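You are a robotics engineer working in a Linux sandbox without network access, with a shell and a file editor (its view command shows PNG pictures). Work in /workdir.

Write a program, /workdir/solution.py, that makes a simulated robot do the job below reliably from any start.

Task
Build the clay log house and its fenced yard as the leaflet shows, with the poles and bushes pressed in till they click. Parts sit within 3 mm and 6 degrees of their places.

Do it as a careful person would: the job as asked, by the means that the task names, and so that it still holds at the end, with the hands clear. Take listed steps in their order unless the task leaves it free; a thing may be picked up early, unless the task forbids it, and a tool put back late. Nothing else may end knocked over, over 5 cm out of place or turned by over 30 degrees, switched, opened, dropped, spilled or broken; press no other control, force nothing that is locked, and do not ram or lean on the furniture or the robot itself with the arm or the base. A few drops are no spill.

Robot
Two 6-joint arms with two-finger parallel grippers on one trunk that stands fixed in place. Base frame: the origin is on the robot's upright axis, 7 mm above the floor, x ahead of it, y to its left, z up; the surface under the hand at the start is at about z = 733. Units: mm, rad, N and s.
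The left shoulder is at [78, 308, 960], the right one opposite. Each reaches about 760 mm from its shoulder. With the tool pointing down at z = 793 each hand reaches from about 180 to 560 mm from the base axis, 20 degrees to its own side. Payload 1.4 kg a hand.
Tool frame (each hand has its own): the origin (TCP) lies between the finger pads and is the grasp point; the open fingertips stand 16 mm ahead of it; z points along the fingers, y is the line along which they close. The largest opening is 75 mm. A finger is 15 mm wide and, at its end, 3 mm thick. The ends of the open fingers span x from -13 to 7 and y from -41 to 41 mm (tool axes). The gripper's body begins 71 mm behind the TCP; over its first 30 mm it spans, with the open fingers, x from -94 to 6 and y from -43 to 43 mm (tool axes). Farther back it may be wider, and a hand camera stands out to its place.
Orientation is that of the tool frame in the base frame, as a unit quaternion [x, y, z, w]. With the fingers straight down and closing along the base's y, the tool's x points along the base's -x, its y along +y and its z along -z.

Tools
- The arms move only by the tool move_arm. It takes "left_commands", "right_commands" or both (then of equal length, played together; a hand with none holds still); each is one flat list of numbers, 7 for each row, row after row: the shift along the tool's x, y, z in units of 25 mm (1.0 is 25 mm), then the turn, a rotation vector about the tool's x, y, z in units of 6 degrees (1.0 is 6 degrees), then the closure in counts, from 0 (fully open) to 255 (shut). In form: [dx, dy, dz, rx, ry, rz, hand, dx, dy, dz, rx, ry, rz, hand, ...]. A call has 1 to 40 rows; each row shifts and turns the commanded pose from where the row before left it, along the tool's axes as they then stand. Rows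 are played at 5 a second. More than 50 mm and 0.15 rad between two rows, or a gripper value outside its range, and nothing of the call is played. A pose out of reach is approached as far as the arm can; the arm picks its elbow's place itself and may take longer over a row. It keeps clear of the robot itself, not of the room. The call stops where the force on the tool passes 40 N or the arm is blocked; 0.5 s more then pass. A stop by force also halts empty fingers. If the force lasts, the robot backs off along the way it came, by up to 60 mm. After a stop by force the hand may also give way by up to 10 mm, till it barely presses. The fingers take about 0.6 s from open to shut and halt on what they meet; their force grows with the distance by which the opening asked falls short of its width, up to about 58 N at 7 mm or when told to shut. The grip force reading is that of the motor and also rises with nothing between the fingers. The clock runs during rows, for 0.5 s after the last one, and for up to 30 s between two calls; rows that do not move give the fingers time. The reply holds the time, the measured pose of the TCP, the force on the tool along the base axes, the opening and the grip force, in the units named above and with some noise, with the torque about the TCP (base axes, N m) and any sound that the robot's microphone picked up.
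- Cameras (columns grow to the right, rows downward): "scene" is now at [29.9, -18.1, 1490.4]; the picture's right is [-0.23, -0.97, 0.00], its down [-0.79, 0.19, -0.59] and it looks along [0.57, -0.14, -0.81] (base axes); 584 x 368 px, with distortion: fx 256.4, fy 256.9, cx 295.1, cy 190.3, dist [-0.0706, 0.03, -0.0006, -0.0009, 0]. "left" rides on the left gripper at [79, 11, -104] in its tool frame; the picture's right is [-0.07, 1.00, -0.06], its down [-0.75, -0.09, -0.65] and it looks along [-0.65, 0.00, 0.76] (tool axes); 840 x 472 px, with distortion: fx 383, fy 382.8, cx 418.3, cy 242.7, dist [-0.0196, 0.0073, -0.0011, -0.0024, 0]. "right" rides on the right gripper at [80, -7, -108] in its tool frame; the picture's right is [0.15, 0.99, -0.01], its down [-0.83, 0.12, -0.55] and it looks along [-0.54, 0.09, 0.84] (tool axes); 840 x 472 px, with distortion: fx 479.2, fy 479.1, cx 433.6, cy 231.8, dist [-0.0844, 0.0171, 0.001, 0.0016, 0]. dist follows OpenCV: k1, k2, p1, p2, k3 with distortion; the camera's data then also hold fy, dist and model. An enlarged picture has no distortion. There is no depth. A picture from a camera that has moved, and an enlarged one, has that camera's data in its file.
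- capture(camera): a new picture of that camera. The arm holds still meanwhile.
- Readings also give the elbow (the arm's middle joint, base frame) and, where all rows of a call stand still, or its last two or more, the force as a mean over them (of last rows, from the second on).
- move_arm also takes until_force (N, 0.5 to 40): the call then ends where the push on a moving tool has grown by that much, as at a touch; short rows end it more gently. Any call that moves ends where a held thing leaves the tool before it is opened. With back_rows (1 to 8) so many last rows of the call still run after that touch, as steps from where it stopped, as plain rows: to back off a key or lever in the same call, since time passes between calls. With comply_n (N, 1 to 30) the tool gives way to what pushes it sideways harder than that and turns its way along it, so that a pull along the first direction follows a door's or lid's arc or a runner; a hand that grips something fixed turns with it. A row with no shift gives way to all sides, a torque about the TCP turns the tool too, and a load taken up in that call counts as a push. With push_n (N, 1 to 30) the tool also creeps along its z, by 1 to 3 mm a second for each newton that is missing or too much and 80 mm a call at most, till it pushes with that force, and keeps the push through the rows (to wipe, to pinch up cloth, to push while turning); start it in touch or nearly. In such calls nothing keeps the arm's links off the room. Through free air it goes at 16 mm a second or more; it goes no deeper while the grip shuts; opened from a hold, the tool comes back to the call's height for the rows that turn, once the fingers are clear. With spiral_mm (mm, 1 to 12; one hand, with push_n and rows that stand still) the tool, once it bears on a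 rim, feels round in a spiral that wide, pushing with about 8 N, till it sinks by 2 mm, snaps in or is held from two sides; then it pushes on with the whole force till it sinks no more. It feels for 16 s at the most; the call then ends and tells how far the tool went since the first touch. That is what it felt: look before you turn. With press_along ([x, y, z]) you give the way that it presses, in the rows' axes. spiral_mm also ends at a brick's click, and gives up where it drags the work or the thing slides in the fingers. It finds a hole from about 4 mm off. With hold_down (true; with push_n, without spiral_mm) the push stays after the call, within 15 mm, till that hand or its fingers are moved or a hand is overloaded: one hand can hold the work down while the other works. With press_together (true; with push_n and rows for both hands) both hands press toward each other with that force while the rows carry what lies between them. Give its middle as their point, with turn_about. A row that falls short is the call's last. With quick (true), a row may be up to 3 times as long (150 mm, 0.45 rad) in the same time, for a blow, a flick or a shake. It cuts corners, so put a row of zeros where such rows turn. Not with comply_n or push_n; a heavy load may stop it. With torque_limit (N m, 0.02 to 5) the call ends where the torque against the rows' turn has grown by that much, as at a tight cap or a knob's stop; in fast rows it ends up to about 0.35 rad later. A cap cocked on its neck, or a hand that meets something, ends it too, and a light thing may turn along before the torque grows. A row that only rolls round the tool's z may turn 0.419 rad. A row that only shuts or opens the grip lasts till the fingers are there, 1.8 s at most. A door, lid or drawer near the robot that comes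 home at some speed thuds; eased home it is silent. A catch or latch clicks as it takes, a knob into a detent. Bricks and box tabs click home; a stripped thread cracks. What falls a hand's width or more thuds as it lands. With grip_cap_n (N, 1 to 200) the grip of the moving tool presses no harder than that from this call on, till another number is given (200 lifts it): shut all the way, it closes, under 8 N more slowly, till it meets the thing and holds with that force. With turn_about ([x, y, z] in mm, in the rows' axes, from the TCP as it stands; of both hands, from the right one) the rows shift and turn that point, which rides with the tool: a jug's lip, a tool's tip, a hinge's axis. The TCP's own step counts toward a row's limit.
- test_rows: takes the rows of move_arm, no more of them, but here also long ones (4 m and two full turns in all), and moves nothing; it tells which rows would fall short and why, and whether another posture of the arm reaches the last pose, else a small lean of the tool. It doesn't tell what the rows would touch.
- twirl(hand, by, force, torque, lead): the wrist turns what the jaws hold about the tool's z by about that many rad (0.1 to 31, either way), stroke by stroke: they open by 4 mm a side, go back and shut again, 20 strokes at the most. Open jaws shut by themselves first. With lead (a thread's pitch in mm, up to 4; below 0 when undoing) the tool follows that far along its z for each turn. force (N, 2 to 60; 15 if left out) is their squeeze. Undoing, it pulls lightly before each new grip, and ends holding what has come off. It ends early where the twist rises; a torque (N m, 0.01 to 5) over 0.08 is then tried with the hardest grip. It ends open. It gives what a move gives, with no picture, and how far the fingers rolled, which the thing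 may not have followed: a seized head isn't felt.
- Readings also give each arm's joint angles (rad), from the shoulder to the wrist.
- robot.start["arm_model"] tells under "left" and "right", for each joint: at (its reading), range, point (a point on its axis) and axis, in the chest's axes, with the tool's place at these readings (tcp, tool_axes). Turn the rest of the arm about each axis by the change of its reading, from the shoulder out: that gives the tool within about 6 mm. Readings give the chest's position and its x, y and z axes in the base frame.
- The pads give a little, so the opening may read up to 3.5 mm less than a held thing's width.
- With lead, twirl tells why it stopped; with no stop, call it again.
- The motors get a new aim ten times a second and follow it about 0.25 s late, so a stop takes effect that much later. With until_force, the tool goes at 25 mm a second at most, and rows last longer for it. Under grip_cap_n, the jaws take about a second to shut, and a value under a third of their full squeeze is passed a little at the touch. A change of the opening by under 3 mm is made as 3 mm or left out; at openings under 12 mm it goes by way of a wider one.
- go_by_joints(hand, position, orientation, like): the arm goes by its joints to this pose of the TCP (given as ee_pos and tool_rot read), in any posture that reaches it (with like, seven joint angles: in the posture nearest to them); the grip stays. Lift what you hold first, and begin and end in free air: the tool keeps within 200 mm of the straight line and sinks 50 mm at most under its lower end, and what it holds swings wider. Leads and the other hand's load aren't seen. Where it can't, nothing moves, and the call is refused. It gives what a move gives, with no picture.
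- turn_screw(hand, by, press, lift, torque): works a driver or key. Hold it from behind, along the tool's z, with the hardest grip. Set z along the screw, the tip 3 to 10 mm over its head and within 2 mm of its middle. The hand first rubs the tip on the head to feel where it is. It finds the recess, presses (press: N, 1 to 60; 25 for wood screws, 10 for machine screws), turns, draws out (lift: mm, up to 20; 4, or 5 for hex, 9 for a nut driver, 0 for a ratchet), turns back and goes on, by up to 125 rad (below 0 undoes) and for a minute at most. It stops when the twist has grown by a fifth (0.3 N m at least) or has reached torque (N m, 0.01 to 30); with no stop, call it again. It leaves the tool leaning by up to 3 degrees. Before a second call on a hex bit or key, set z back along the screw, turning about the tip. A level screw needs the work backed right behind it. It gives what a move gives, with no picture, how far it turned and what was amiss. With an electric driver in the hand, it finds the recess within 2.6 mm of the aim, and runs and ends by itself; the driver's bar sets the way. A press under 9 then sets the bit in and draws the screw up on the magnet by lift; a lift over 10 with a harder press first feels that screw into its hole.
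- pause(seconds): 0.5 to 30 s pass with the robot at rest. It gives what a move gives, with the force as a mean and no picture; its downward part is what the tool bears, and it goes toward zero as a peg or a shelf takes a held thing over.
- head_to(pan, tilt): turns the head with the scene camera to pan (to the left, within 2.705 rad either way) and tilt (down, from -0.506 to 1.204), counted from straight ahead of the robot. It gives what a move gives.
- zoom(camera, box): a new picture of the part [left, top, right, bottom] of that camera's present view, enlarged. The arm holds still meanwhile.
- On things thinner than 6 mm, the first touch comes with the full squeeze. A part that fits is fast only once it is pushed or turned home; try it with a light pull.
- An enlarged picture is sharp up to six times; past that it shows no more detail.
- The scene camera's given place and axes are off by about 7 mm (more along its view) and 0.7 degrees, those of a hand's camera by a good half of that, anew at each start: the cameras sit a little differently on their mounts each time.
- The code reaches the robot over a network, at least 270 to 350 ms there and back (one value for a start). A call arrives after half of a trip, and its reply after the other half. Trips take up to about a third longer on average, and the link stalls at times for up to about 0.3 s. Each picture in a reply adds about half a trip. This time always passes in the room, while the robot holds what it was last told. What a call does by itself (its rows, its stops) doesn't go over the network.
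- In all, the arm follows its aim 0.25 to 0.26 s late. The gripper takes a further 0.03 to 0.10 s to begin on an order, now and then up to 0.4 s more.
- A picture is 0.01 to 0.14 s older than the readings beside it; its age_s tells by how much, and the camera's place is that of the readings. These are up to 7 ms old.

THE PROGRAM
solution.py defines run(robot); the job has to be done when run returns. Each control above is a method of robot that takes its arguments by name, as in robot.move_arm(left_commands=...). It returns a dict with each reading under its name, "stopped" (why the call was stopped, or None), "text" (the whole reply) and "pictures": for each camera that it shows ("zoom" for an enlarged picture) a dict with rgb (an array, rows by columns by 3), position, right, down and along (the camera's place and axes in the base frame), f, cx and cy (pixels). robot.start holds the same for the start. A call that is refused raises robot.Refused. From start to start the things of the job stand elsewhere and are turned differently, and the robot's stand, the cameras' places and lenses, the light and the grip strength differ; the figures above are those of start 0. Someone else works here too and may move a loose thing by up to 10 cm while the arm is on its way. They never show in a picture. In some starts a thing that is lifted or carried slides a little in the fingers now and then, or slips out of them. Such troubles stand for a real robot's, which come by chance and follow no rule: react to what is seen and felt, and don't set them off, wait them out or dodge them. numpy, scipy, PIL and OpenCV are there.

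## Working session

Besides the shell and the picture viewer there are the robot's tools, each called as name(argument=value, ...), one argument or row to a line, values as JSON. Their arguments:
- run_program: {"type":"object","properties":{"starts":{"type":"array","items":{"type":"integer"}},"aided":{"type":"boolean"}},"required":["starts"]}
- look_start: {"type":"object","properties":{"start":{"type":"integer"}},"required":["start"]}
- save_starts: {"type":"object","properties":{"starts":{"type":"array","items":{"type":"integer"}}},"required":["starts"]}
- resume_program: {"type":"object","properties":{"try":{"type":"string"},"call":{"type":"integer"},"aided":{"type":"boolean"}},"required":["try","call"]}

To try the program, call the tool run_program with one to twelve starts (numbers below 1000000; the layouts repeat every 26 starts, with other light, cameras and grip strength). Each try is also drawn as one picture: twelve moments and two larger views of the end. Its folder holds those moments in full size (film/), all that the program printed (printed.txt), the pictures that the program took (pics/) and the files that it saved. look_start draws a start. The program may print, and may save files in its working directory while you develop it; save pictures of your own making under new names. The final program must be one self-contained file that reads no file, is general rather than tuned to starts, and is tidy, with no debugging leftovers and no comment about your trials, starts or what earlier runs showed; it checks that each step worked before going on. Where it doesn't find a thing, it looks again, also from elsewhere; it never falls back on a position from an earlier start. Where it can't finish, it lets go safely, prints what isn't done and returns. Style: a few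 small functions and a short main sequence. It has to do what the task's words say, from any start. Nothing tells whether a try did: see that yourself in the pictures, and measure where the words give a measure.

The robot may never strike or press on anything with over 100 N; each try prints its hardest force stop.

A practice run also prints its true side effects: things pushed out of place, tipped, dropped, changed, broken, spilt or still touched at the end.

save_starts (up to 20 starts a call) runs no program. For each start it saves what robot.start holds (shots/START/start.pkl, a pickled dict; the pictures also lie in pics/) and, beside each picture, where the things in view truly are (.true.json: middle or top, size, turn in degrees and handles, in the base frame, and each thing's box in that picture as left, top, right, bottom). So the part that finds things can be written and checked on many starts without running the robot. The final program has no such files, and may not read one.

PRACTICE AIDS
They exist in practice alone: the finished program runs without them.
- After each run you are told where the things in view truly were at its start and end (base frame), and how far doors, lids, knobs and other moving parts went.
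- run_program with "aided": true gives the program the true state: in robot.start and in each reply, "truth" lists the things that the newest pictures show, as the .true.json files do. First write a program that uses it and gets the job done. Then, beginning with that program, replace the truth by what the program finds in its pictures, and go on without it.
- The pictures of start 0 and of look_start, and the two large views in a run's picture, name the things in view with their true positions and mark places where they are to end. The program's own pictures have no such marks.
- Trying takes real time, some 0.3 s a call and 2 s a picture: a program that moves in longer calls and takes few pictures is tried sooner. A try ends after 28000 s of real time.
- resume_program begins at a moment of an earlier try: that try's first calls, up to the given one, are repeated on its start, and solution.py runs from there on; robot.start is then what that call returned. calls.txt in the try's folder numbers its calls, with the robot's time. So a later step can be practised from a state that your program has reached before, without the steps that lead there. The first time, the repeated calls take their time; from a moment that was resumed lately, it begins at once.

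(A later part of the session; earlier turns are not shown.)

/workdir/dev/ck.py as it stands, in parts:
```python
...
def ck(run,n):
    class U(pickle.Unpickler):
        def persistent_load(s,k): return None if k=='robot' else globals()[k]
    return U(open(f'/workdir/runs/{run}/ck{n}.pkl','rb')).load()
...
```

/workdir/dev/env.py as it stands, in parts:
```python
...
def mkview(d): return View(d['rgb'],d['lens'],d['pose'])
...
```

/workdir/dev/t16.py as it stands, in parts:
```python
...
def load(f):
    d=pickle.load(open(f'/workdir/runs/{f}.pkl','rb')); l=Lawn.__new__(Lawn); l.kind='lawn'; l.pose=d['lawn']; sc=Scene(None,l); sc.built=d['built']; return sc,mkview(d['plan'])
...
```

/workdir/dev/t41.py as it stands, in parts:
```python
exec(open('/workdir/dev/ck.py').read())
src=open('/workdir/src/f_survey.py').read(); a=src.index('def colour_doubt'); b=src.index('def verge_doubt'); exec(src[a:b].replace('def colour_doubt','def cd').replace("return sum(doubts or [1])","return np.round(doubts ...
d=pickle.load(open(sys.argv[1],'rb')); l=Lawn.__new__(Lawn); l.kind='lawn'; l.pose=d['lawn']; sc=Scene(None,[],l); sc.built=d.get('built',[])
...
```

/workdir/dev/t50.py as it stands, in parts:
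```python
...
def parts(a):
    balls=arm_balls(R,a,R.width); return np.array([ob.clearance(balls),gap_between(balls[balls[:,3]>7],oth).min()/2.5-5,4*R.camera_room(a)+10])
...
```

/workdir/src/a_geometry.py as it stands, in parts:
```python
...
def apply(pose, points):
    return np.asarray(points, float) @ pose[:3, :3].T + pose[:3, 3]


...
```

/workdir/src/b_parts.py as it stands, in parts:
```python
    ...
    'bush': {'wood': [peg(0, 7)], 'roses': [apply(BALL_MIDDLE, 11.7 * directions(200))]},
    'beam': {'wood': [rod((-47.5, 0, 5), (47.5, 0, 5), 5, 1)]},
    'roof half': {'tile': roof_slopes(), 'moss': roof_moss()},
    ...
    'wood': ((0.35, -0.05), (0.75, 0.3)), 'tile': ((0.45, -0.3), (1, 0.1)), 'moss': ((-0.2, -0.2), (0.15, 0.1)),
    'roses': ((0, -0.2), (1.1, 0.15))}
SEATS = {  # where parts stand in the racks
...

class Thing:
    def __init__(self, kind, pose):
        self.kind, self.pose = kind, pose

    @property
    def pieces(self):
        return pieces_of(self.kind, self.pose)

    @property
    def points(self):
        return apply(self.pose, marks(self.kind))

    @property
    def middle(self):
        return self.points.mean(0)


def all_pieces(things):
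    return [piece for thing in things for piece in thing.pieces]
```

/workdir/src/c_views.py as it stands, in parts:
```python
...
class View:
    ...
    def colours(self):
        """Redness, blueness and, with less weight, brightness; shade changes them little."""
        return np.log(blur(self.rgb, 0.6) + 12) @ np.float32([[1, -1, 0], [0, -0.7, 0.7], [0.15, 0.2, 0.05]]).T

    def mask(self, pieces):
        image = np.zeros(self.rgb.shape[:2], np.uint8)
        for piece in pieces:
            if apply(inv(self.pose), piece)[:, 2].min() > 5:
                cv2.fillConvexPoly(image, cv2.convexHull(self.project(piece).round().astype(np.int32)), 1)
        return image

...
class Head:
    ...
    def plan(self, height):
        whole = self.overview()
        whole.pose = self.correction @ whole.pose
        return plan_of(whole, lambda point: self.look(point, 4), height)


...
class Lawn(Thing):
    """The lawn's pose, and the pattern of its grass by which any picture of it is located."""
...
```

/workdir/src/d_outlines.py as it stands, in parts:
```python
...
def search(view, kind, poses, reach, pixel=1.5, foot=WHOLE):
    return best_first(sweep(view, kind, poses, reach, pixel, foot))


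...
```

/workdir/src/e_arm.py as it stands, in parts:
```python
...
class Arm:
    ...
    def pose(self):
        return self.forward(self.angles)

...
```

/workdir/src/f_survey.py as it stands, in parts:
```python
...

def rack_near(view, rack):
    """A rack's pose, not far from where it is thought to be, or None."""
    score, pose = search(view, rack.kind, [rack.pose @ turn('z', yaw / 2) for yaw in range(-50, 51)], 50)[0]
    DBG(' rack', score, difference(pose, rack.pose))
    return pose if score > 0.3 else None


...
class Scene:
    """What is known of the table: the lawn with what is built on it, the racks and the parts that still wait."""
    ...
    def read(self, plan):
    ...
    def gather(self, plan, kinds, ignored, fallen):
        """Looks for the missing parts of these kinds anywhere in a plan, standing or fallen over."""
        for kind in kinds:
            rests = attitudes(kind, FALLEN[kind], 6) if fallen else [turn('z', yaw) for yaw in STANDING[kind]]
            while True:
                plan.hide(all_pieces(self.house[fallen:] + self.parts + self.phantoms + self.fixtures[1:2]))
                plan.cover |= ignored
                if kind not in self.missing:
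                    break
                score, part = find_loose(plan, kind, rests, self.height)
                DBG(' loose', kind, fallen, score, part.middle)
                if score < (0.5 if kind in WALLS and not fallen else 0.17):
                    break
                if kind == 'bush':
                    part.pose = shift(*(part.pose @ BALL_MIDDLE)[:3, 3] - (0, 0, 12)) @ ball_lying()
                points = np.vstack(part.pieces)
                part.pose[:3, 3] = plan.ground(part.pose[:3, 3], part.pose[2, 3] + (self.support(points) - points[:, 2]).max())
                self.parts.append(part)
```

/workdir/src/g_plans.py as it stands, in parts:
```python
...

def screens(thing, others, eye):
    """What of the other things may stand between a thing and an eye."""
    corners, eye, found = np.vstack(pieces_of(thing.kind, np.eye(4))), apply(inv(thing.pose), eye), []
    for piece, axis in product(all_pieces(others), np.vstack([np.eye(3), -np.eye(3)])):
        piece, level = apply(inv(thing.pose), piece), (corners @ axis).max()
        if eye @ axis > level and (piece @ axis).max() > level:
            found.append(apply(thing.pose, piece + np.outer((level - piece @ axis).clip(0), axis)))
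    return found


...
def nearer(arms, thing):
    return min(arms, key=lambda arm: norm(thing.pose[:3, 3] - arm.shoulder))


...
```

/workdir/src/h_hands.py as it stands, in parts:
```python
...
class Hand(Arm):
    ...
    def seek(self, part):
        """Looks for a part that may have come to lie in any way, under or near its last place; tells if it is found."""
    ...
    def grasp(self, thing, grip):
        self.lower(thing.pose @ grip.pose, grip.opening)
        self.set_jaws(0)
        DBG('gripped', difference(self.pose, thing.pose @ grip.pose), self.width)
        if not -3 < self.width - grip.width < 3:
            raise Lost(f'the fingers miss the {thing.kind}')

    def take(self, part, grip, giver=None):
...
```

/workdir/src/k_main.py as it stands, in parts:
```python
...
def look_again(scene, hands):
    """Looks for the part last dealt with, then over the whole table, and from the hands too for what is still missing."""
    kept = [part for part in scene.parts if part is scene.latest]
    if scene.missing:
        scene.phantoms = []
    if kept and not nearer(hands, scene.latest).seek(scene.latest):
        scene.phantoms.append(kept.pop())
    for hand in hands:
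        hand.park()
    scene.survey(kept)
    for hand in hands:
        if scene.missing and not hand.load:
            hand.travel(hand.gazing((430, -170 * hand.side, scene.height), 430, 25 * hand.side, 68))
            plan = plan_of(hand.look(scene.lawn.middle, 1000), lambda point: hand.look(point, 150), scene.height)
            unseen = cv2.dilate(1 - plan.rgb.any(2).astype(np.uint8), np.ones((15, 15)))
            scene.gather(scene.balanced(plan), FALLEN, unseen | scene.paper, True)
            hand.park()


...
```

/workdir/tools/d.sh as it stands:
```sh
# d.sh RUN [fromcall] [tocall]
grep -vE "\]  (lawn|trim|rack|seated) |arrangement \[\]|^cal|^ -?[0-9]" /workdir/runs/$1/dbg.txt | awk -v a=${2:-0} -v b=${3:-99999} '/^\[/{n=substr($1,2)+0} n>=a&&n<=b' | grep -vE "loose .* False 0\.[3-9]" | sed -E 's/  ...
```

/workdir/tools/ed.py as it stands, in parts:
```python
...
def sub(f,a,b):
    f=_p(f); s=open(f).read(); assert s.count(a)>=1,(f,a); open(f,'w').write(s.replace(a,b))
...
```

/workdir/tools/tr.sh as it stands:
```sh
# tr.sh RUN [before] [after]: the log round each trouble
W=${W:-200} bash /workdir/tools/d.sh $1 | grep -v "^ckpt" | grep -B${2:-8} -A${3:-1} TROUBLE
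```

```bash
cd /workdir && cat dev/ck.py dev/t40.py; cat > dev/t55.py <<'E'
exec(open('/workdir/dev/ck.py').read())
import glob,re
seen=set()
for run in sorted(os.listdir('/workdir/runs'))[::-1]:
    st=run.split('_')[-1]
    if run[:3]<'026' or st in seen: continue
    ns=sorted(int(re.search(r'ck(\d+)',f)[1]) for f in glob.glob(f'/workdir/runs/{run}/ck*.pkl'))
    if not ns or ns[0]>120: continue
    try: sc,hands=ck(run,ns[0])
    except Exception as e: print(run,e); continue
    seen.add(st); p=sc.plan
    b=[x for x in sc.parts if x.kind=='beam']
    if not b or getattr(p,'grass',None) is None: continue
    def tone(pieces): return np.median(p.colours[cv2.erode(p.mask(pieces),np.ones((3,3)))>0],0)
    rk=np.median(p.colours[p.mask(sc.racks[1].pieces)>p.mask(all_pieces(sc.parts))],0)
    tb=np.median(p.colours[(sc.table>0)&(p.mask(all_pieces(sc.parts+sc.racks+sc.house))==0)],0)
    print(run,'beam',tone(b[0].pieces)-p.grass,'rack',rk-p.grass,'table',tb-p.grass,'beam-rack',tone(b[0].pieces)-rk)
E
python3 dev/t55.py
```

```text
# load a checkpoint offline: sc,hands=ck('034_start0',724)
exec(open('/workdir/dev/env.py').read())
class Spy: pass
def DBG(*a): print(*a) if VERB else 0
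VERB=0
def LOCATED(*a): pass
def SOUGHT(*a): pass
def ck(run,n):
    class U(pickle.Unpickler):
        def persistent_load(s,k): return None if k=='robot' else globals()[k]
    return U(open(f'/workdir/runs/{run}/ck{n}.pkl','rb')).load()
def log(run): return pickle.load(open(f'/workdir/runs/{run}/log.pkl','rb'))['replies']
# re-read saved plans
exec(open('/workdir/dev/ck.py').read())
for f in sys.argv[1:]:
    d=pickle.load(open(f,'rb')); l=Lawn.__new__(Lawn); l.kind='lawn'; l.pose=d['lawn']; sc=Scene(None,[],l); sc.built=d.get('built',[])
    L=[]
    def DBG(tag,*a): L.append((tag,)+a)
    t=time.time(); sc.read(mkview(d['plan']))
    se=sorted((a[2],a[1]) for a in L if a[0]==' seated')[:3]
    lo=[(a[1],a[2],round(a[3],2)) for a in L if a[0]==' loose' and (a[3]<.3 or a[2] or a[1] in WALLS)]
    print(f[-26:],f'{time.time()-t:.0f}s','missing',sc.missing,[(k,round(s,2)) for s,k in se],lo,flush=True)
039_start43 beam [0.66 0.55 0.02] rack [0.33 0.77 0.13] table [0.32 0.81 0.16] beam-rack [ 0.32 -0.22 -0.11]
039_start39 beam [0.5  0.55 0.1 ] rack [0.25 0.73 0.18] table [0.3  0.77 0.12] beam-rack [ 0.25 -0.18 -0.08]
039_start35 beam [0.62 0.51 0.03] rack [0.33 0.73 0.18] table [0.33 0.59 0.17] beam-rack [ 0.29 -0.22 -0.15]
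039_start31 beam [0.63 0.87 0.09] rack [0.28 1.04 0.2 ] table [0.24 0.99 0.15] beam-rack [ 0.35 -0.17 -0.11]
039_start28 beam [0.6  0.67 0.17] rack [0.3  0.69 0.22] table [0.38 0.68 0.13] beam-rack [ 0.29 -0.01 -0.05]
039_start27 beam [0.48 0.97 0.16] rack [0.29 1.23 0.18] table [0.38 1.28 0.13] beam-rack [ 0.19 -0.26 -0.03]
038_start30 beam [0.61 1.22 0.19] rack [0.44 1.36 0.17] table [0.42 1.51 0.2 ] beam-rack [ 0.17 -0.14  0.02]
038_start29 beam [0.44 0.8  0.12] rack [0.3  0.98 0.17] table [0.27 1.03 0.18] beam-rack [ 0.14 -0.19 -0.05]
038_start26 beam [0.59 0.71 0.03] rack [0.37 1.09 0.12] table [0.53 1.22 0.13] beam-rack [ 0.21 -0.38 -0.09]
038_start19 beam [0.48 0.71 0.15] rack [0.29 0.81 0.2 ] table [0.33 0.58 0.13] beam-rack [ 0.19 -0.09 -0.06]
038_start18 beam [0.62 1.01 0.09] rack [0.35 1.27 0.22] table [0.22 1.1  0.14] beam-rack [ 0.27 -0.26 -0.13]
038_start17 beam [0.51 0.8  0.06] rack [0.34 0.86 0.14] table [0.46 0.93 0.21] beam-rack [ 0.17 -0.06 -0.08]
037_start37 beam [0.57 0.81 0.07] rack [0.31 0.95 0.16] table [0.3  1.   0.12] beam-rack [ 0.26 -0.14 -0.09]
037_start36 beam [0.49 1.   0.1 ] rack [0.24 0.96 0.15] table [0.26 1.03 0.16] beam-rack [ 0.24  0.04 -0.05]
037_start16 beam [0.58 1.04 0.02] rack [0.39 1.29 0.06] table [0.55 1.41 0.14] beam-rack [ 0.19 -0.25 -0.05]
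037_start15 beam [0.62 0.55 0.07] rack [0.37 0.93 0.17] table [0.42 1.   0.12] beam-rack [ 0.25 -0.38 -0.1 ]
037_start14 beam [0.49 0.65 0.17] rack [0.23 1.07 0.13] table [0.23 0.92 0.22] beam-rack [ 0.25 -0.43  0.03]
037_start12 beam [0.58 0.85 0.09] rack [0.26 1.03 0.13] table [0.27 0.91 0.17] beam-rack [ 0.32 -0.18 -0.04]
035_start9 beam [ 0.62  0.98 -0.01] rack [0.3  0.92 0.19] table [0.3  0.59 0.17] beam-rack [ 0.32  0.06 -0.2 ]
035_start8 beam [0.55 0.34 0.1 ] rack [0.31 0.61 0.14] table [0.32 0.51 0.13] beam-rack [ 0.25 -0.26 -0.04]
035_start7 beam [0.54 0.39 0.05] rack [0.31 0.64 0.17] table [0.3  0.62 0.03] beam-rack [ 0.23 -0.25 -0.11]
035_start6 beam [0.54 0.92 0.13] rack [0.35 1.04 0.14] table [0.24 0.96 0.17] beam-rack [ 0.2  -0.12 -0.01]
035_start11 beam [0.59 1.26 0.12] rack [0.35 1.33 0.16] table [0.52 1.36 0.15] beam-rack [ 0.24 -0.06 -0.04]
035_start10 beam [0.54 0.96 0.08] rack [0.32 1.39 0.13] table [0.36 1.48 0.22] beam-rack [ 0.22 -0.43 -0.05]
034_start4 beam [0.52 0.68 0.13] rack [0.4  0.95 0.17] table [0.44 1.04 0.21] beam-rack [ 0.12 -0.27 -0.04]
034_start13 beam [0.58 0.77 0.2 ] rack [0.38 0.82 0.19] table [0.54 0.86 0.19] beam-rack [ 0.21 -0.06  0.01]
034_start0 beam [ 0.58  0.37 -0.06] rack [0.34 0.65 0.04] table [0.29 0.27 0.14] beam-rack [ 0.23 -0.28 -0.1 ]
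```

```bash
cd /workdir && cp -r src /tmp/src_bak8 && cat tools/ed.py && cat > /tmp/e1.py <<'E'
exec(open('/workdir/tools/ed.py').read())
sub('g_plans','''        piece, level = apply(inv(thing.pose), piece), (corners @ axis).max()
        if eye @ axis > level and (piece @ axis).max() > level:
            found.append(apply(thing.pose, piece + np.outer((level - piece @ axis).clip(0), axis)))
    return found
''','''        level = (corners @ axis).max()
        heights = apply(inv(thing.pose), piece) @ axis - level
        if eye @ axis > level and heights.max() > 0:
            found.append(cut_off(piece, heights))
    return found
''')
sub('g_plans','''def screens(thing''','''def cut_off(piece, heights):
    """What of a convex piece lies over a plane, given its corners' heights over that."""
    over, under = heights > 0, heights <= 0
    shares = heights[over, None] / (heights[over, None] - heights[under])
    return np.vstack([piece[over], *piece[over, None] + shares[..., None] * (piece[under] - piece[over, None])])


def screens(thing''')
sub('f_survey','''def rack_near(''','''def rims(plan, racks):
    """Marks the edges of the racks and of the slots, which look like those of a part."""
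    areas = [plan.mask([piece]) for piece in racks[0].pieces + racks[1].pieces[:1]]
    return np.max([cv2.morphologyEx(area, cv2.MORPH_GRADIENT, np.ones((6, 6))) for area in areas], 0)


def rack_near(''')
sub('f_survey',"plan.cover |= ignored\n","plan.cover |= ignored | rims(plan, self.racks)\n")
sub('b_parts',"'beam': {'wood':","'beam': {'timber':")
sub('b_parts',"""    'roses': ((0, -0.2), (1.1, 0.15))}""","""    'timber': ((0.45, -0.08), (0.75, 0.3)), 'roses': ((0, -0.2), (1.1, 0.15))}""")
sub('b_parts',"""        self.kind, self.pose = kind, pose

    @property
    def pieces""","""        self.kind, self.pose = kind, pose

    @property
    def pieces""")
E
python3 /tmp/e1.py; grep -n "'wood'\|'timber'" src/*.py | grep -v b_parts; cat dev/env.py; cat src/i_fitting.py
```

```text
def _p(f): return '/workdir/'+f if '/' in f else f'/workdir/src/{f}.py'
def sub(f,a,b):
    f=_p(f); s=open(f).read(); assert s.count(a)>=1,(f,a); open(f,'w').write(s.replace(a,b))
def cut(f,a,b,new):
    f=_p(f); s=open(f).read(); i=s.index(a); j=s.index(b,i+1) if b else len(s); open(f,'w').write(s[:i]+new+s[j:])
import glob,pickle,time,sys,os
for f in sorted(glob.glob('/workdir/src/*.py')): exec(compile(open(f).read(),f,'exec'))
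sys.path.insert(0,'/workdir/tools'); from geo import loadpics,bgr,mont
np.set_printoptions(precision=2, suppress=True, linewidth=200)
class RB:
    def __init__(s,start): s.start=start
def mkarms(s=0):
    rb=RB(pickle.load(open(f'/workdir/shots/{s}/start.pkl','rb'))); return [Hand(rb,n) for n in ('left','right')]
class Replay:
    class Refused(Exception): pass
    def __init__(s,d):
        s.D=pickle.load(open(d+'/log.pkl','rb')); s.start=s.D['start']; s.n=0
        s.files=[f for f in sorted(glob.glob(d+'/pics/*.png'),key=lambda f:int(os.path.basename(f).split('_')[0])) if not os.path.basename(f).startswith('000_')]; s.k=0
    def __getattr__(s,name):
        def call(**kw):
            n,k,r=s.D['replies'][s.n]
            if name=='go_by_joints' and n!=name: raise s.Refused()
            assert n==name,(s.n,n,name); s.n+=1
            for p in r.get('pictures',{}).values(): p['rgb']=bgr(cv2.imread(s.files[s.k])); s.k+=1
            return r
        return call
from truth import things
KIND={'log gable':'gable','plank door':'door','ridge beam':'beam','corner pole':'pole','rose bush':'bush'}
def truthparts(s,lawn):
    th=things(s); t=[t for t in th if 'lawn' in t['name']][0]; W=lawn@inv(shift(*np.array(t['centre'])-[0,0,21])@turn('z',t['yaw'])); out=[]
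    for t in th:
        k=KIND.get(t['name'],t['name'])
        if k not in SHAPES: continue
        P=np.vstack([p for v in SHAPES[k].values() for p in v]); c=(P.max(0)+P.min(0))/2
        out.append((k,W@shift(*t['centre'])@turn('z',t['yaw']-(90 if k=='roof half' else 0))@shift(*-c),t['tilt']))
    return out
def mkview(d): return View(d['rgb'],d['lens'],d['pose'])
def draw(im,view,kind,pose,col=(255,255,0),s=1):
    pts=view.project(outline(view,kind,pose,1.5/view.scale(pose[:3,3])/s*2)[0])
    for p in ((pts+.5)*s-.5).round().astype(int):
        if 0<=p[1]<im.shape[0] and 0<=p[0]<im.shape[1]: im[p[1],p[0]]=col
class O: pass
def mkscene(s):
    d=pickle.load(open(f'/workdir/dev/sc{s}.pkl','rb')); l=Lawn.__new__(Lawn); l.kind='lawn'; l.pose=d['lawn']; sc=Scene(None,[],l)
    sc.parts=[Thing(p['kind'],p['pose']) for p in d['parts']]; sc.racks=[Thing(p['kind'],p['pose']) for p in d['racks']]
    W={0:shift(500,468,sc.height)@turn('z',-10),10:shift(500,522,sc.height),2:shift(500,570,sc.height)@turn('z',-7),8:shift(500,530,sc.height)@turn('z',-12),13:shift(500,450,sc.height)@turn('z',-13)}.get(s,d['wall'])
    sc.fixtures.append(Thing('room wall',W)); sc.paper=d['paper']; sc.plan=mkview(d['plan'])
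    sc.plan.hide(all_pieces(sc.house+sc.racks)); sc.table=table_top(sc.plan); rs=np.random.RandomState(s)
    for p in sc.parts:
        if p.kind=='bush': c=(p.pose@BALL_MIDDLE)[:3,3]; p.pose=shift(*c[:2],sc.support(c))@turn('z',rs.uniform(0,360))@ball_lying()
    return sc


# ---------------------------------------------------------------- fitting parts

ENTRIES = {  # heights over the seat: where a part comes between others, where it has to be in line; its leading point
    'lower side wall': (60, 60, (0, 0, 0)), 'window wall': (24, 24, (0, 0, 0)), 'gable': (18, 6, (0, 0, 18)),
    'plain end wall': (33, 33, (0, 0, 27)), 'doorway wall': (33, 33, (0, 0, 27)), 'door': (8, 8, (10, 0, -8)),
    'short fence': (8, 8, (0, 0, -8)), 'long fence': (8, 8, (0, 0, -8)), 'pole': (7, 7, (0, 0, -7)),
    'bush': (7, 7, (0, 0, -7)), 'beam': (7, 6, (0, 0, 0)), 'roof half': (16, 6.5, (0, 0, 25))}
DOOR_CANT = shift(x=-3) @ turn('y', 14)  # the door's corner on the camera's side goes into the slot first


class Fitting:
    """One hand sets its load into a seat, while the other watches."""

    def __init__(self, hand, seat):
        self.hand, self.seat, self.kind = hand, seat, hand.load.kind
        self.stands = []  # from where the other hand has looked
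        self.tip = turn('z', 180 * (hand.load.pose[0, 0] < 0)) @ shift(*ENTRIES[self.kind][2])

    def bad_grip(self, words):
        """Notes that the part is not held as planned, so that it is taken anew."""
        self.hand.grip = self.hand.true_grip
        return Trouble(f'the {self.kind} {words}')

    def views(self, thing, anew):
        """More and more pictures of a thing: the hand's own, then the other's from one side after another."""
        hand, watcher, views = self.hand, self.hand.other, []
        for number, looker in enumerate((hand, watcher, watcher, watcher)):
            if number > (0 if anew else 1):
                watcher.face(thing(), [view.pose for view in views] + self.stands[-2:], LOW_VIEWS)
                self.stands.append(watcher.pose @ watcher.mount)
            view = looker.lawn_view(thing())
            if view:
                views.append(looker.screened(view, thing()))
            if view and views[1:] or number == 3 and len(views) == 1:
                yield views

    def sight(self, thing, spread, anew):
        """Where the part is, beside the lawn."""
        options = [(0, None)]
        for views in self.views(thing, anew):
            options.append(located(views, thing(), spread, self.hand.scene.lawn.pose[2, 3]))
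            if options[-1][0] > 0.45:
                break
        score, found = best_first(options)[0]
        if score < 0.2:
            raise Lost(f'the {self.kind} is not made out')
        return found.pose

    def measure(self):
        """Looks how the load lies in the fingers."""
        hand = self.hand
        spread = (3, 3, 4, 4, 4, 0.1) if self.kind in ROUND else (4, 1.5, 4, 1.5, 4, 1.5)
        if self.kind == 'bush':
            bush = Thing('bush', hand.pose @ hand.load.pose)
            bush = located([hand.close_up(bush)], bush, spread, 0)[1]
            hand.load.pose = inv(hand.pose) @ bush.pose
            hand.lawn_view(hand.held)
        else:
            pose = self.sight(lambda: hand.held, spread, True)
            hand.load.pose = inv(hand.tool) @ pose
        grounding = self.kind in CLICKING and hand.true_grip.headroom < 1
        if grounding or not carried([hand.hold], [self.seat], Obstacles(hand.scene.things)):
            raise self.bad_grip('has slid too far in the fingers')

    @property
    def height(self):
        return (self.hand.held.pose - self.seat)[2, 3]

    def press(self, leeway):
        """Pushes the load home; tells whether it got there."""
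        hand = self.hand
        if self.height > 12:
            hand.slide(hand.holding(shift(z=10) @ self.seat), 10)
            if self.height > 20:
                raise Trouble(f'something is in the way of the {self.kind}')
        for force in (10, 18, 26, 32, 37) if self.kind in CLICKING else (5, 10, 15):
            hand.slide(hand.holding(self.seat), 10, (0, 0, -force))
            DBG(' pushed', force, untwist(inv(self.seat) @ hand.held.pose), hand.reply[hand.name + '_wrist_force'], SOUND(hand.reply))
            if hand.clicks if self.kind in CLICKING else self.height < 1.8 + leeway - force / 8:
                return True
        return False

    def enter(self):
        """Feels whether the load has found its way in."""
        hand, depth = self.hand, ENTRIES[self.kind][1] - 4.5
        if self.kind == 'door':
            hand.slide(hand.holding(shift(z=5) @ self.seat), 5, 3 * (self.seat @ self.tip)[:3, 0] - (0, 0, 4))
        if self.height > depth:
            hand.slide(shift(z=-2) @ hand.pose, 5, (0, 0, -7))
            DBG(' probed', untwist(inv(self.seat) @ hand.held.pose), hand.reply[hand.name + '_wrist_force'])
        return self.height < depth

    def insert(self):
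        """Comes down onto the seat again and again, each time corrected by how far it missed, till the part is in."""
        hand, tip, (clear, entry, _) = self.hand, self.tip, ENTRIES[self.kind]
        goal = shift(z=entry) @ self.seat @ tip @ (DOOR_CANT if self.kind == 'door' else np.eye(4))
        hand.travel(hand.holding(shift(z=clear - entry + 30) @ goal @ inv(tip)))
        self.measure()
        aim = shift(z=clear - entry + 5) @ goal
        hand.stroke(hand.holding(aim @ inv(tip)), 16)
        trim, balks = difference(aim, hand.held.pose @ tip), 0
        DBG(' trim', trim)
        for attempt in range(14):
            spot = shift(*apply(turn('z', 137.5 * attempt), (0.5 * max(0, attempt - 2) ** 0.5, 0, 0))) @ goal
            spot = goal if self.kind == 'beam' else spot
            trim[:2], hand.clicks = trim[:2].clip(-10, 10), 0
            hand.stroke(hand.holding(nudged(shift(z=-8) @ spot, trim) @ inv(tip)), clear - entry + 24)
            miss = difference(spot, hand.held.pose @ tip)
            DBG(' landed', untwist(inv(goal) @ hand.held.pose @ tip), hand.reply[hand.name + '_wrist_force'])
            in_line = self.kind != 'beam' or abs(miss[:3] @ goal[:3, 0]) < 0.6 + attempt / 10
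            entered = in_line and norm(miss[:2]) < 4 and self.enter()
            if entered and self.press(attempt / 12):
                return
            balks += bool(entered and self.kind in CLICKING or norm(miss[:2]) > 8)
            trim += miss * (0.7, 0.7, 0, 0, 0, 0.7)
            hand.slide(shift(z=max(5, clear + 12 - self.height)) @ hand.pose, 8)
            if balks == 4:
                break
            if attempt % 2:
                self.measure()
        raise self.bad_grip('does not go in')

    def release(self):
        """Lets go, and looks whether the part has stayed in its place, unless it has clicked in."""
        scene = self.hand.scene
        part = scene.latest = Thing(self.kind, self.seat)
        scene.parts.append(part)
        self.hand.let_go()
        for anew in (False, True):
            if self.kind not in CLICKING:
                part.pose = self.sight(lambda: part, (2, 2, 2, 2, 2, 2), anew)
            off = part.middle - Thing(self.kind, self.seat).middle
            if norm(off) < 2.3 and norm(difference(part.pose, self.seat)[3:]) < 5:
                return scene.parts.remove(part)
        raise Trouble(f'the {self.kind} has not stayed in its place')
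```

```bash
cd /workdir && cat src/e_arm.py; cat mk.sh
```

```text
# ---------------------------------------------------------------- the arms

UPPER_ARM, FOREARM, FOREARM_BEND, WRIST = 264, 252.24, 0.2402, 74
HAND, CAMERA = shift(44, 0, 166.3), (85, 0, -115)
JOINT_LOW = np.array([-2.58, -1.53, 0.3, -1.53, 0.04, -2.05])
JOINT_HIGH = np.array([3.0, 2.05, 3.05, 1.53, 3.1, 2.05])
STIFFNESS = np.array([80e3, 80e3, 80e3, 10e3, 10e3, 10e3])  # N mm / rad
LAG = np.array([0.005, 0.013, 0.006, 0.006, 0.010, 0.007])  # by which friction holds the joints back
RUN_UP = np.array([0.012, 0, 0.012, 0.025, 0.025, 0.025])  # which gets them all moving
PLAY = np.array([0.0015, 0.004, 0.002, 0.008, 0.008, 0.005])  # within which it is of no use to correct them


class Arm:
    """One arm with its gripper and camera. Poses and angles are the true ones unless they are called read."""

    def __init__(self, robot, name):
        self.robot, self.name = robot, name
        self.side = 1 if name == 'right' else -1
        self.shoulder = self.read_shoulder = np.array([60, -300 * self.side, 960.0])
        self.offsets = np.zeros(6)
        self.opening, self.clicks = 75, 0
        self.note(robot.start)
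        self.command = self.read
        camera = as_view(robot.start['pictures'][name])
        self.lens = camera.lens
        self.mount = self.read_mount = inv(self.read) @ camera.pose

    def links(self, angles):
        """The shoulder, the elbow and the two wrist joints."""
        slopes = np.cumsum(angles[1:4]) - [0, FOREARM_BEND, 0]
        steps = np.c_[np.sin(slopes), np.zeros(3), np.cos(slopes)] * [[UPPER_ARM], [FOREARM], [WRIST]]
        swing = turn('z', np.degrees(self.side * angles[0]))
        return self.shoulder + apply(swing, np.cumsum([(20, 0, 0), *steps], 0))

    def forward(self, angles):
        swing, *pitches, lean, roll = np.degrees(angles)
        wrist = shift(*self.links(angles)[-1]) @ turn('z', self.side * swing) @ turn('y', sum(pitches))
        return wrist @ turn('x', self.side * (lean - 90)) @ turn('z', self.side * roll) @ HAND

    def inverse(self, pose):
        """The joint angles for a pose; one that is too far off is drawn in at its height."""
        x, y, z = apply(pose, -HAND[:3, 3]) - self.shoulder
        axes = turn('z', -heading((x, y))) @ pose
        pitch = np.arctan2(axes[0, 2], axes[2, 2]) % (2 * np.pi)
        up = np.clip(z - WRIST * np.cos(pitch), -500, 500)
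        out = min(np.hypot(x, y) - 20 - WRIST * np.sin(pitch), np.sqrt(513 ** 2 - up ** 2))
        bend = np.arccos(max((out ** 2 + up ** 2 - UPPER_ARM ** 2 - FOREARM ** 2) / (2 * UPPER_ARM * FOREARM), -1))
        upper = np.arctan2(out, up) - np.arctan2(FOREARM * np.sin(bend), UPPER_ARM + FOREARM * np.cos(bend))
        lean, roll = -np.arcsin(np.clip(axes[1, 2], -1, 1)), np.arctan2(axes[1, 0], axes[1, 1])
        return np.array([self.side * np.arctan2(y, x), upper, bend + FOREARM_BEND,
                         pitch - upper - bend - FOREARM_BEND, np.pi / 2 + self.side * lean, self.side * roll])

    def camera_room(self, angles):
        """How far the camera stays from the upper arm."""
        upper_arm = np.linspace(*self.links(angles)[:2], 9)
        return norm(upper_arm - apply(self.forward(angles), CAMERA), axis=1).min() - 85

    def slack(self, pose):
        """How many mm a pose lies within the arm's reach; a joint's limit counts like a lever of 200 mm."""
        angles = self.inverse(pose)
        links = self.links(angles)
        stretch = 506 - norm(links[2] - links[0]) - norm(links[3] - apply(pose, -HAND[:3, 3]))
        least = min(stretch, 200 * (np.minimum(angles - JOINT_LOW, JOINT_HIGH - angles).min() - 0.08))
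        return least if least < 0 else min(least, self.camera_room(angles))

    def jacobian(self, angles, held=np.eye(4)):
        """How a pose that rides with the tool is nudged by each joint."""
        here = self.forward(angles) @ held
        return np.array([difference(self.forward(angles + step) @ held, here) for step in 1e-5 * np.eye(6)]).T / 1e-5

    def adjust(self, errors):
        """Takes on the errors of the six joints (degrees), of the camera's mount (a twist) and of the shoulder."""
        self.offsets, self.mount = np.radians(errors[:6]), self.read_mount @ twist(errors[6:12])
        change = self.read_shoulder + errors[12:] - self.shoulder
        self.shoulder = self.shoulder + change
        self.read, self.command = shift(*change) @ self.read, shift(*change) @ self.command

    def note(self, reply):
        self.reply = reply
        self.clicks += 'snap' in reply.get('text', '')
        self.read = self.forward(np.delete(reply[self.name + '_joint angles'], 2))
        self.read[:3, 3] = reply[self.name + '_ee_pos'] + self.shoulder - self.read_shoulder
        self.width = reply[self.name + '_grip_width']

    @property
    def angles(self):
        return self.inverse(self.read) + self.offsets

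    @property
    def pose(self):
        return self.forward(self.angles)

    @property
    def aim(self):
        """The joint angles last commanded."""
        return self.inverse(self.command) + self.offsets

    def jump(self, angles):
        """Goes quickly by the joints through free air."""
        target = self.forward(angles - self.offsets)
        position = target[:3, 3] - self.shoulder + self.read_shoulder
        try:
            self.note(self.robot.go_by_joints(hand=self.name, position=position.tolist(),
                                              orientation=Rotation.from_matrix(target[:3, :3]).as_quat().tolist(),
                                              like=np.insert(angles - self.offsets, 2, 0).tolist()))
            self.command = target
        except self.robot.Refused:
            self.play([angles])
        self.heed()

    def heed(self):
        if self.reply['stopped'] or 'out of reach' in self.reply['text']:
            self.command = self.read
            raise Trouble(self.reply['stopped']) if self.reply['stopped'] else Stuck(f'the {self.name} arm falls short')

    def play(self, path, **options):
        """Goes through a list of joint angles, one row each, or more where a step is too long for one."""
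        rows = []
        for last, angles in zip([self.aim, *path], path):
            for count in range(2, 200):
                poses = [self.forward(between - self.offsets) for between in np.linspace(last, angles, count)[1:]]
                steps = np.array([untwist(inv(a) @ b) for a, b in zip([self.command, *poses], poses)])
                if norm(steps[:, :3], axis=1).max() < 48 and norm(steps[:, 3:], axis=1).max() < 8.4:
                    break
            rows += [[*step[:3] / 25, *step[3:] / 6, round(255 * (1 - self.opening / 75))] for step in steps]
            self.command = poses[-1]
        for first in range(0, len(rows), 40):
            commands = {self.name + '_commands': np.ravel(rows[first:first + 40]).tolist()}
            self.note(self.robot.move_arm(**commands, **options))
            self.heed()

    def leading(self, angles):
        """The command that takes the joints to these angles against their friction."""
        way = np.sign(angles - self.angles)
        lead = way * np.clip((self.aim - self.angles) * way, LAG, 3 * LAG)
        return np.where(abs(angles - self.angles) > PLAY, angles + lead, self.aim)

    def straining(self, angles, force):
        """What has to be added to the command for the soft joints to exert a force."""
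        return np.array(force) @ self.jacobian(angles, shift(z=12))[:3] / STIFFNESS

    def line(self, start, goal, step, force=(0, 0, 0)):
        """Commands for a straight way, so many mm a row, at whose end the tool exerts a force."""
        change = difference(goal, start)
        shares = np.linspace(0, 1, int(max(norm(change) / step, norm(force) / 5)) + 2)
        path = np.array([self.inverse(nudged(start, change * share)) for share in shares])
        lead = LAG * np.clip(np.diff(path, axis=0) * len(path) / 0.01, -1, 1)
        return list(path[1:] + lead + np.outer(shares[1:], self.straining(path[-1], force)))

    def slide(self, goal, step=15, force=(0, 0, 0)):
        self.play(self.line(self.pose, goal, step, force))

    def settle(self, goal, within):
        """Corrects the tool's pose till it is within so many mm and degrees."""
        for _ in range(3):
            if (abs(difference(goal, self.pose)) > within).any():
                self.play([self.leading(self.inverse(goal))])

    def stroke(self, goal, length):
        """Comes straight down to a pose, always with the same run-up, so that the joints trail alike each time."""
        path = [self.inverse(shift(z=height) @ goal) for height in np.arange(0, length + 13, 4)[::-1]]
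        run_up = RUN_UP * np.sign(path[0] - path[-1] + 1e-3)
        self.jump(path[0] + run_up)
        self.play([path[1] + run_up / 2, *path[3:]])

    def set_jaws(self, opening):
        """Takes the strain off the arm, then moves the fingers."""
        strain = abs(self.aim - self.angles).max()
        if strain > 0.03 or not self.opening:
            self.play(list(np.linspace(self.aim, self.angles, int(strain / 0.06) + 2)[1:]))
        self.opening = min(opening, 75)
        self.play([self.aim])

    def haul(self, way, force):
        """Drags or pushes something over the table, with the force that it turns out to need."""
        start, way = self.pose, np.append(way, 0)
        force = force * unit(way)
        for share in [*np.linspace(0, 1, int(norm(way) / 25) + 2)[1:], 1]:
            goal = shift(*share * way) @ start
            angles = self.inverse(goal)
            self.play(list(np.linspace(self.aim, angles + self.straining(angles, force), 5)[1:]))
            force = np.clip(force + 0.12 * difference(goal, self.pose)[:3], -22, 22)

    def look(self, point, radius):
        """A new picture that shows so many mm round a point."""
        whole = View(None, self.lens, self.pose @ self.mount)
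        view = enlarge(self.robot, self.name, whole, point, self.lens[1, 2] / radius / whole.scale(point))
        self.read = shift(*self.shoulder - self.read_shoulder) @ view.pose @ inv(self.read_mount)
        view.pose = self.pose @ self.mount
        return view

    def gazing(self, point, distance, bearing, dip, roll=0):
        """The tool's pose from which the camera sees a point beyond the fingers, along a bearing and downward."""
        camera = shift(*point) @ turn('z', bearing - 90) @ turn('x', -90 - dip) @ shift(z=-distance)
        return camera @ turn('z', 180 + roll) @ turn('x', -10) @ inv(self.mount)

    @property
    def parked(self):
        return shift(330, self.shoulder[1], 1190) @ turn('y', -48) @ DOWN

    def rise(self):
        self.jump(self.inverse(self.parked))


# ---------------------------------------------------------------- calibration

FINGERTIPS = np.array([(6.3, -39, 15.7), (6.3, 39, 15.7)])


def fingertip_rays(views, tool):
    """The directions, in the camera's axes, of the tips of the open fingers, which alone are dull in all views."""
    light = np.max([blur(2.0 * view.rgb.max(2) - view.rgb.min(2), 1) for view in views], 0)
    view, rays = views[-1], []
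    for tip, flank in zip(view.project(apply(tool, FINGERTIPS)), view.project(apply(tool, FINGERTIPS - (6, 0, 10)))):
        along = unit(tip - flank)
        offset = np.dstack(np.mgrid[:light.shape[0], :light.shape[1]][::-1]) - tip
        near = norm(offset, axis=2) < 0.17 * view.lens[0, 0]
        dark = near & (light < np.percentile(light[near], (2, 50)) @ (0.6, 0.4))
        labels = cv2.connectedComponents(dark.astype(np.uint8))[1]
        finger = offset[labels == np.bincount(labels[dark]).argmax()]
        front = (finger @ along).max()
        end = finger[finger @ along > front - 0.005 * view.lens[0, 0]].mean(0)
        rays.append(view.ray(tip + end + along * (front - end @ along)) @ view.pose[:3, :3])
    return np.array(rays)


def varied_postures(arm, point, count):
    """Postures, as unlike as may be, in which the arm looks at a point from high over the table's middle."""
    postures = []
    for x, y, z, roll in product((170, 250, 330, 410), (-30, 50, 130, 210, 290), (1000, 1070, 1140), (-60, -20, 20, 60)):
        sight = point - (x, -arm.side * y, z)
        dip = np.degrees(np.arcsin(-unit(sight)[2]))
        pose = arm.gazing(point, norm(sight), heading(sight), dip, roll)
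        angles = arm.inverse(pose)
        if dip > 35 and pose[2, 3] > 910 and arm.slack(pose) > 5 and abs(arm.links(angles)[:, 1]).max() < 340:
            postures.append(angles)
    chosen = [arm.aim]
    for _ in range(count):
        chosen.append(max(postures, key=lambda angles: norm((angles - chosen) * (2, 2, 1, 1, 1, 0.4), axis=1).min()))
    return sorted(chosen[1:], key=lambda angles: angles[5])


def sightings(arm, lawn):
    """Joint readings, each with the lawn's pose in the camera's frame, and the directions of the fingertips."""
    found, tips = [], []
    arm.adjust(np.zeros(15))
    for number, angles in enumerate(varied_postures(arm, lawn.pose[:3, 3], 9)):
        arm.jump(angles)
        view = arm.look(lawn.pose[:3, 3], 140)
        seen = lawn.seen_in(view)
        if seen is not None:
            found.append((arm.angles, inv(view.pose) @ seen))
        if number % 3 == 2:
            tips.append(arm.look(apply(arm.pose, FINGERTIPS.mean(0)), 38))
    if len(found) < 4:
        raise Trouble(f'the {arm.name} camera does not make out the lawn')
    rays = fingertip_rays(tips, arm.pose)
    arm.rise()
    return found, rays


def calibrate(arms, head, lawn):
    """Finds the errors of the joints' readings and of the cameras' places, with the lawn's true pose."""
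    data = [sightings(arm, lawn) for arm in arms]
    by_head, level = lawn.pose, upright(lawn.pose)
    seen = lawn.seen_in(head.look(by_head[:3, 3], 5.5))
    if seen is None or norm(difference(seen, by_head)) > 3:
        raise Lost('the lawn has moved')

    def misfits(values):
        lawn.pose = level @ shift(*values[30:33]) @ turn('z', values[33])
        out = [values[30:] / (10, 10, 10, 0.8)]
        for arm, (found, rays), errors in zip(arms, data, values[:30].reshape(2, 15)):
            arm.adjust(errors)
            out.append(errors / np.repeat((3, 6, 0.3, 8, 1.5), (6, 3, 3, 2, 1)))
            out.append((unit(apply(inv(arm.mount), FINGERTIPS)) - rays).ravel() / 0.002)
            out += [difference(arm.forward(angles + arm.offsets), lawn.pose @ inv(arm.mount @ seen))
                    / np.repeat((1, 0.2), 3) for angles, seen in found]
        return np.concatenate(out)

    rough = least_squares(misfits, np.zeros(34), loss='soft_l1', f_scale=3, ftol=1e-3).x
    misfits(least_squares(misfits, rough, loss='cauchy', f_scale=3, ftol=1e-4).x)
    head.correction = lawn.pose @ inv(by_head)

#!/bin/bash
# mk.sh [run call]
cd /workdir; cat src/*.py ${MAIN:-} dev/dbg.py > solution.py
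if [ -n "$1" ]; then echo "RESUME=('$1',$2)" >> solution.py; else echo "RESUME=None" >> solution.py; fi
python3 -c "compile(open('solution.py').read(),'s','exec')"
```

```bash
cd /workdir && cat > /tmp/e1.py <<'E'
exec(open('/workdir/tools/ed.py').read())
sub('b_parts',"""class Thing:
    def __init__""","""class Thing:
    misses = 0  # how often the fingers have shut on nothing where it seemed to be

    def __init__""")
sub('h_hands',"""        if not -3 < self.width - grip.width < 3:
""","""        if not -3 < self.width - grip.width < 3:
            thing.misses += self.width < 2
""")
sub('k_main',"""    if scene.missing:
        scene.phantoms = []
    if kept and not nearer(hands, scene.latest).seek(scene.latest):
""","""    scene.phantoms = [] if scene.missing else scene.phantoms[-2:]
    if kept and (scene.latest.misses > 1 or not nearer(hands, scene.latest).seek(scene.latest)):
""")
E
python3 /tmp/e1.py; python3 dev/t40.py runs/039_start28/s554.pkl runs/039_start35/s807.pkl runs/039_start*/s6?.pkl 2>&1 | cut -c1-250; cat > dev/t56.py <<'E'
exec(open('/workdir/dev/ck.py').read())
for f in sys.argv[1:]:
    d=pickle.load(open(f,'rb')); l=Lawn.__new__(Lawn); l.kind='lawn'; l.pose=d['lawn']; sc=Scene(None,[],l); sc.built=d.get('built',[])
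    sc.read(mkview(d['plan'])); out=[]
    for kind in ('beam','door','pole','bush'):
        L=[]
        def DBG(tag,*a): L.append(a)
        b=[p for p in sc.parts if p.kind==kind][:1]; keep=list(sc.parts),list(sc.built)
        if b: sc.parts.remove(b[0]); sc.phantoms=b
        else: 
            k=[i for i,x in enumerate(sc.built) if x[0]==kind][0]; sc.phantoms=[Thing(kind,l.pose@sc.built[k][1])]; del sc.built[k]
        sc.gather(sc.plan,[kind],sc.paper,True); out.append(f'{kind} {L[0][2]:.2f} {L[0][3].round()}'); sc.parts,sc.built=keep
    print(f[-24:],out,flush=True)
E
python3 dev/t56.py runs/039_start28/s554.pkl runs/039_start35/s807.pkl
```

```text
runs/039_start28/s554.pkl 19s missing ['bush'] [('pole', np.float64(0.59)), ('pole', np.float64(0.6)), ('gable', np.float64(0.61))] [('bush', False, np.float64(0.06)), ('bush', True, np.float64(0.05))]
runs/039_start35/s807.pkl 16s missing [] [] []
runs/039_start27/s64.pkl 18s missing [] [('short fence', np.float64(0.39)), ('short fence', np.float64(0.45)), ('long fence', np.float64(0.45))] []
runs/039_start28/s64.pkl 19s missing [] [('door', np.float64(0.52)), ('pole', np.float64(0.59)), ('short fence', np.float64(0.59))] []
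runs/039_start31/s64.pkl 22s missing [] [('short fence', np.float64(0.49)), ('short fence', np.float64(0.49)), ('door', np.float64(0.52))] [('lower side wall', False, np.float64(0.74))]
runs/039_start35/s64.pkl 22s missing [] [('short fence', np.float64(0.45)), ('short fence', np.float64(0.47)), ('pole', np.float64(0.57))] [('lower side wall', False, np.float64(0.74))]
runs/039_start39/s64.pkl 19s missing [] [('short fence', np.float64(0.47)), ('short fence', np.float64(0.48)), ('window wall', np.float64(0.48))] []
runs/039_start43/s64.pkl 18s missing [] [('short fence', np.float64(0.42)), ('short fence', np.float64(0.42)), ('long fence', np.float64(0.49))] []
uns/039_start28/s554.pkl ['beam 0.21 [299.  52. 746.]', 'door 0.06 [ 485. -166.  760.]', 'pole 0.01 [ 360. -125.  749.]', 'bush 0.05 [ 289. -438.  756.]']
uns/039_start35/s807.pkl ['beam 0.14 [ 362. -356.  752.]', 'door 0.04 [ 526. -179.  769.]', 'pole 0.13 [386.  84. 757.]', 'bush 0.04 [ 476. -331.  764.]']
```

```bash
cd /workdir && for r in 27 31 28 43; do echo "== $r"; W=190 tools/tr.sh 039_start$r 9 4 | grep -v "seated\|ckpt" | head -60; done
```

```text
== 27
== 31
== 28
== 43bash: tools/tr.sh: Permission denied
bash: tools/tr.sh: Permission denied
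bash: tools/tr.sh: Permission denied
bash: tools/tr.sh: Permission denied
```

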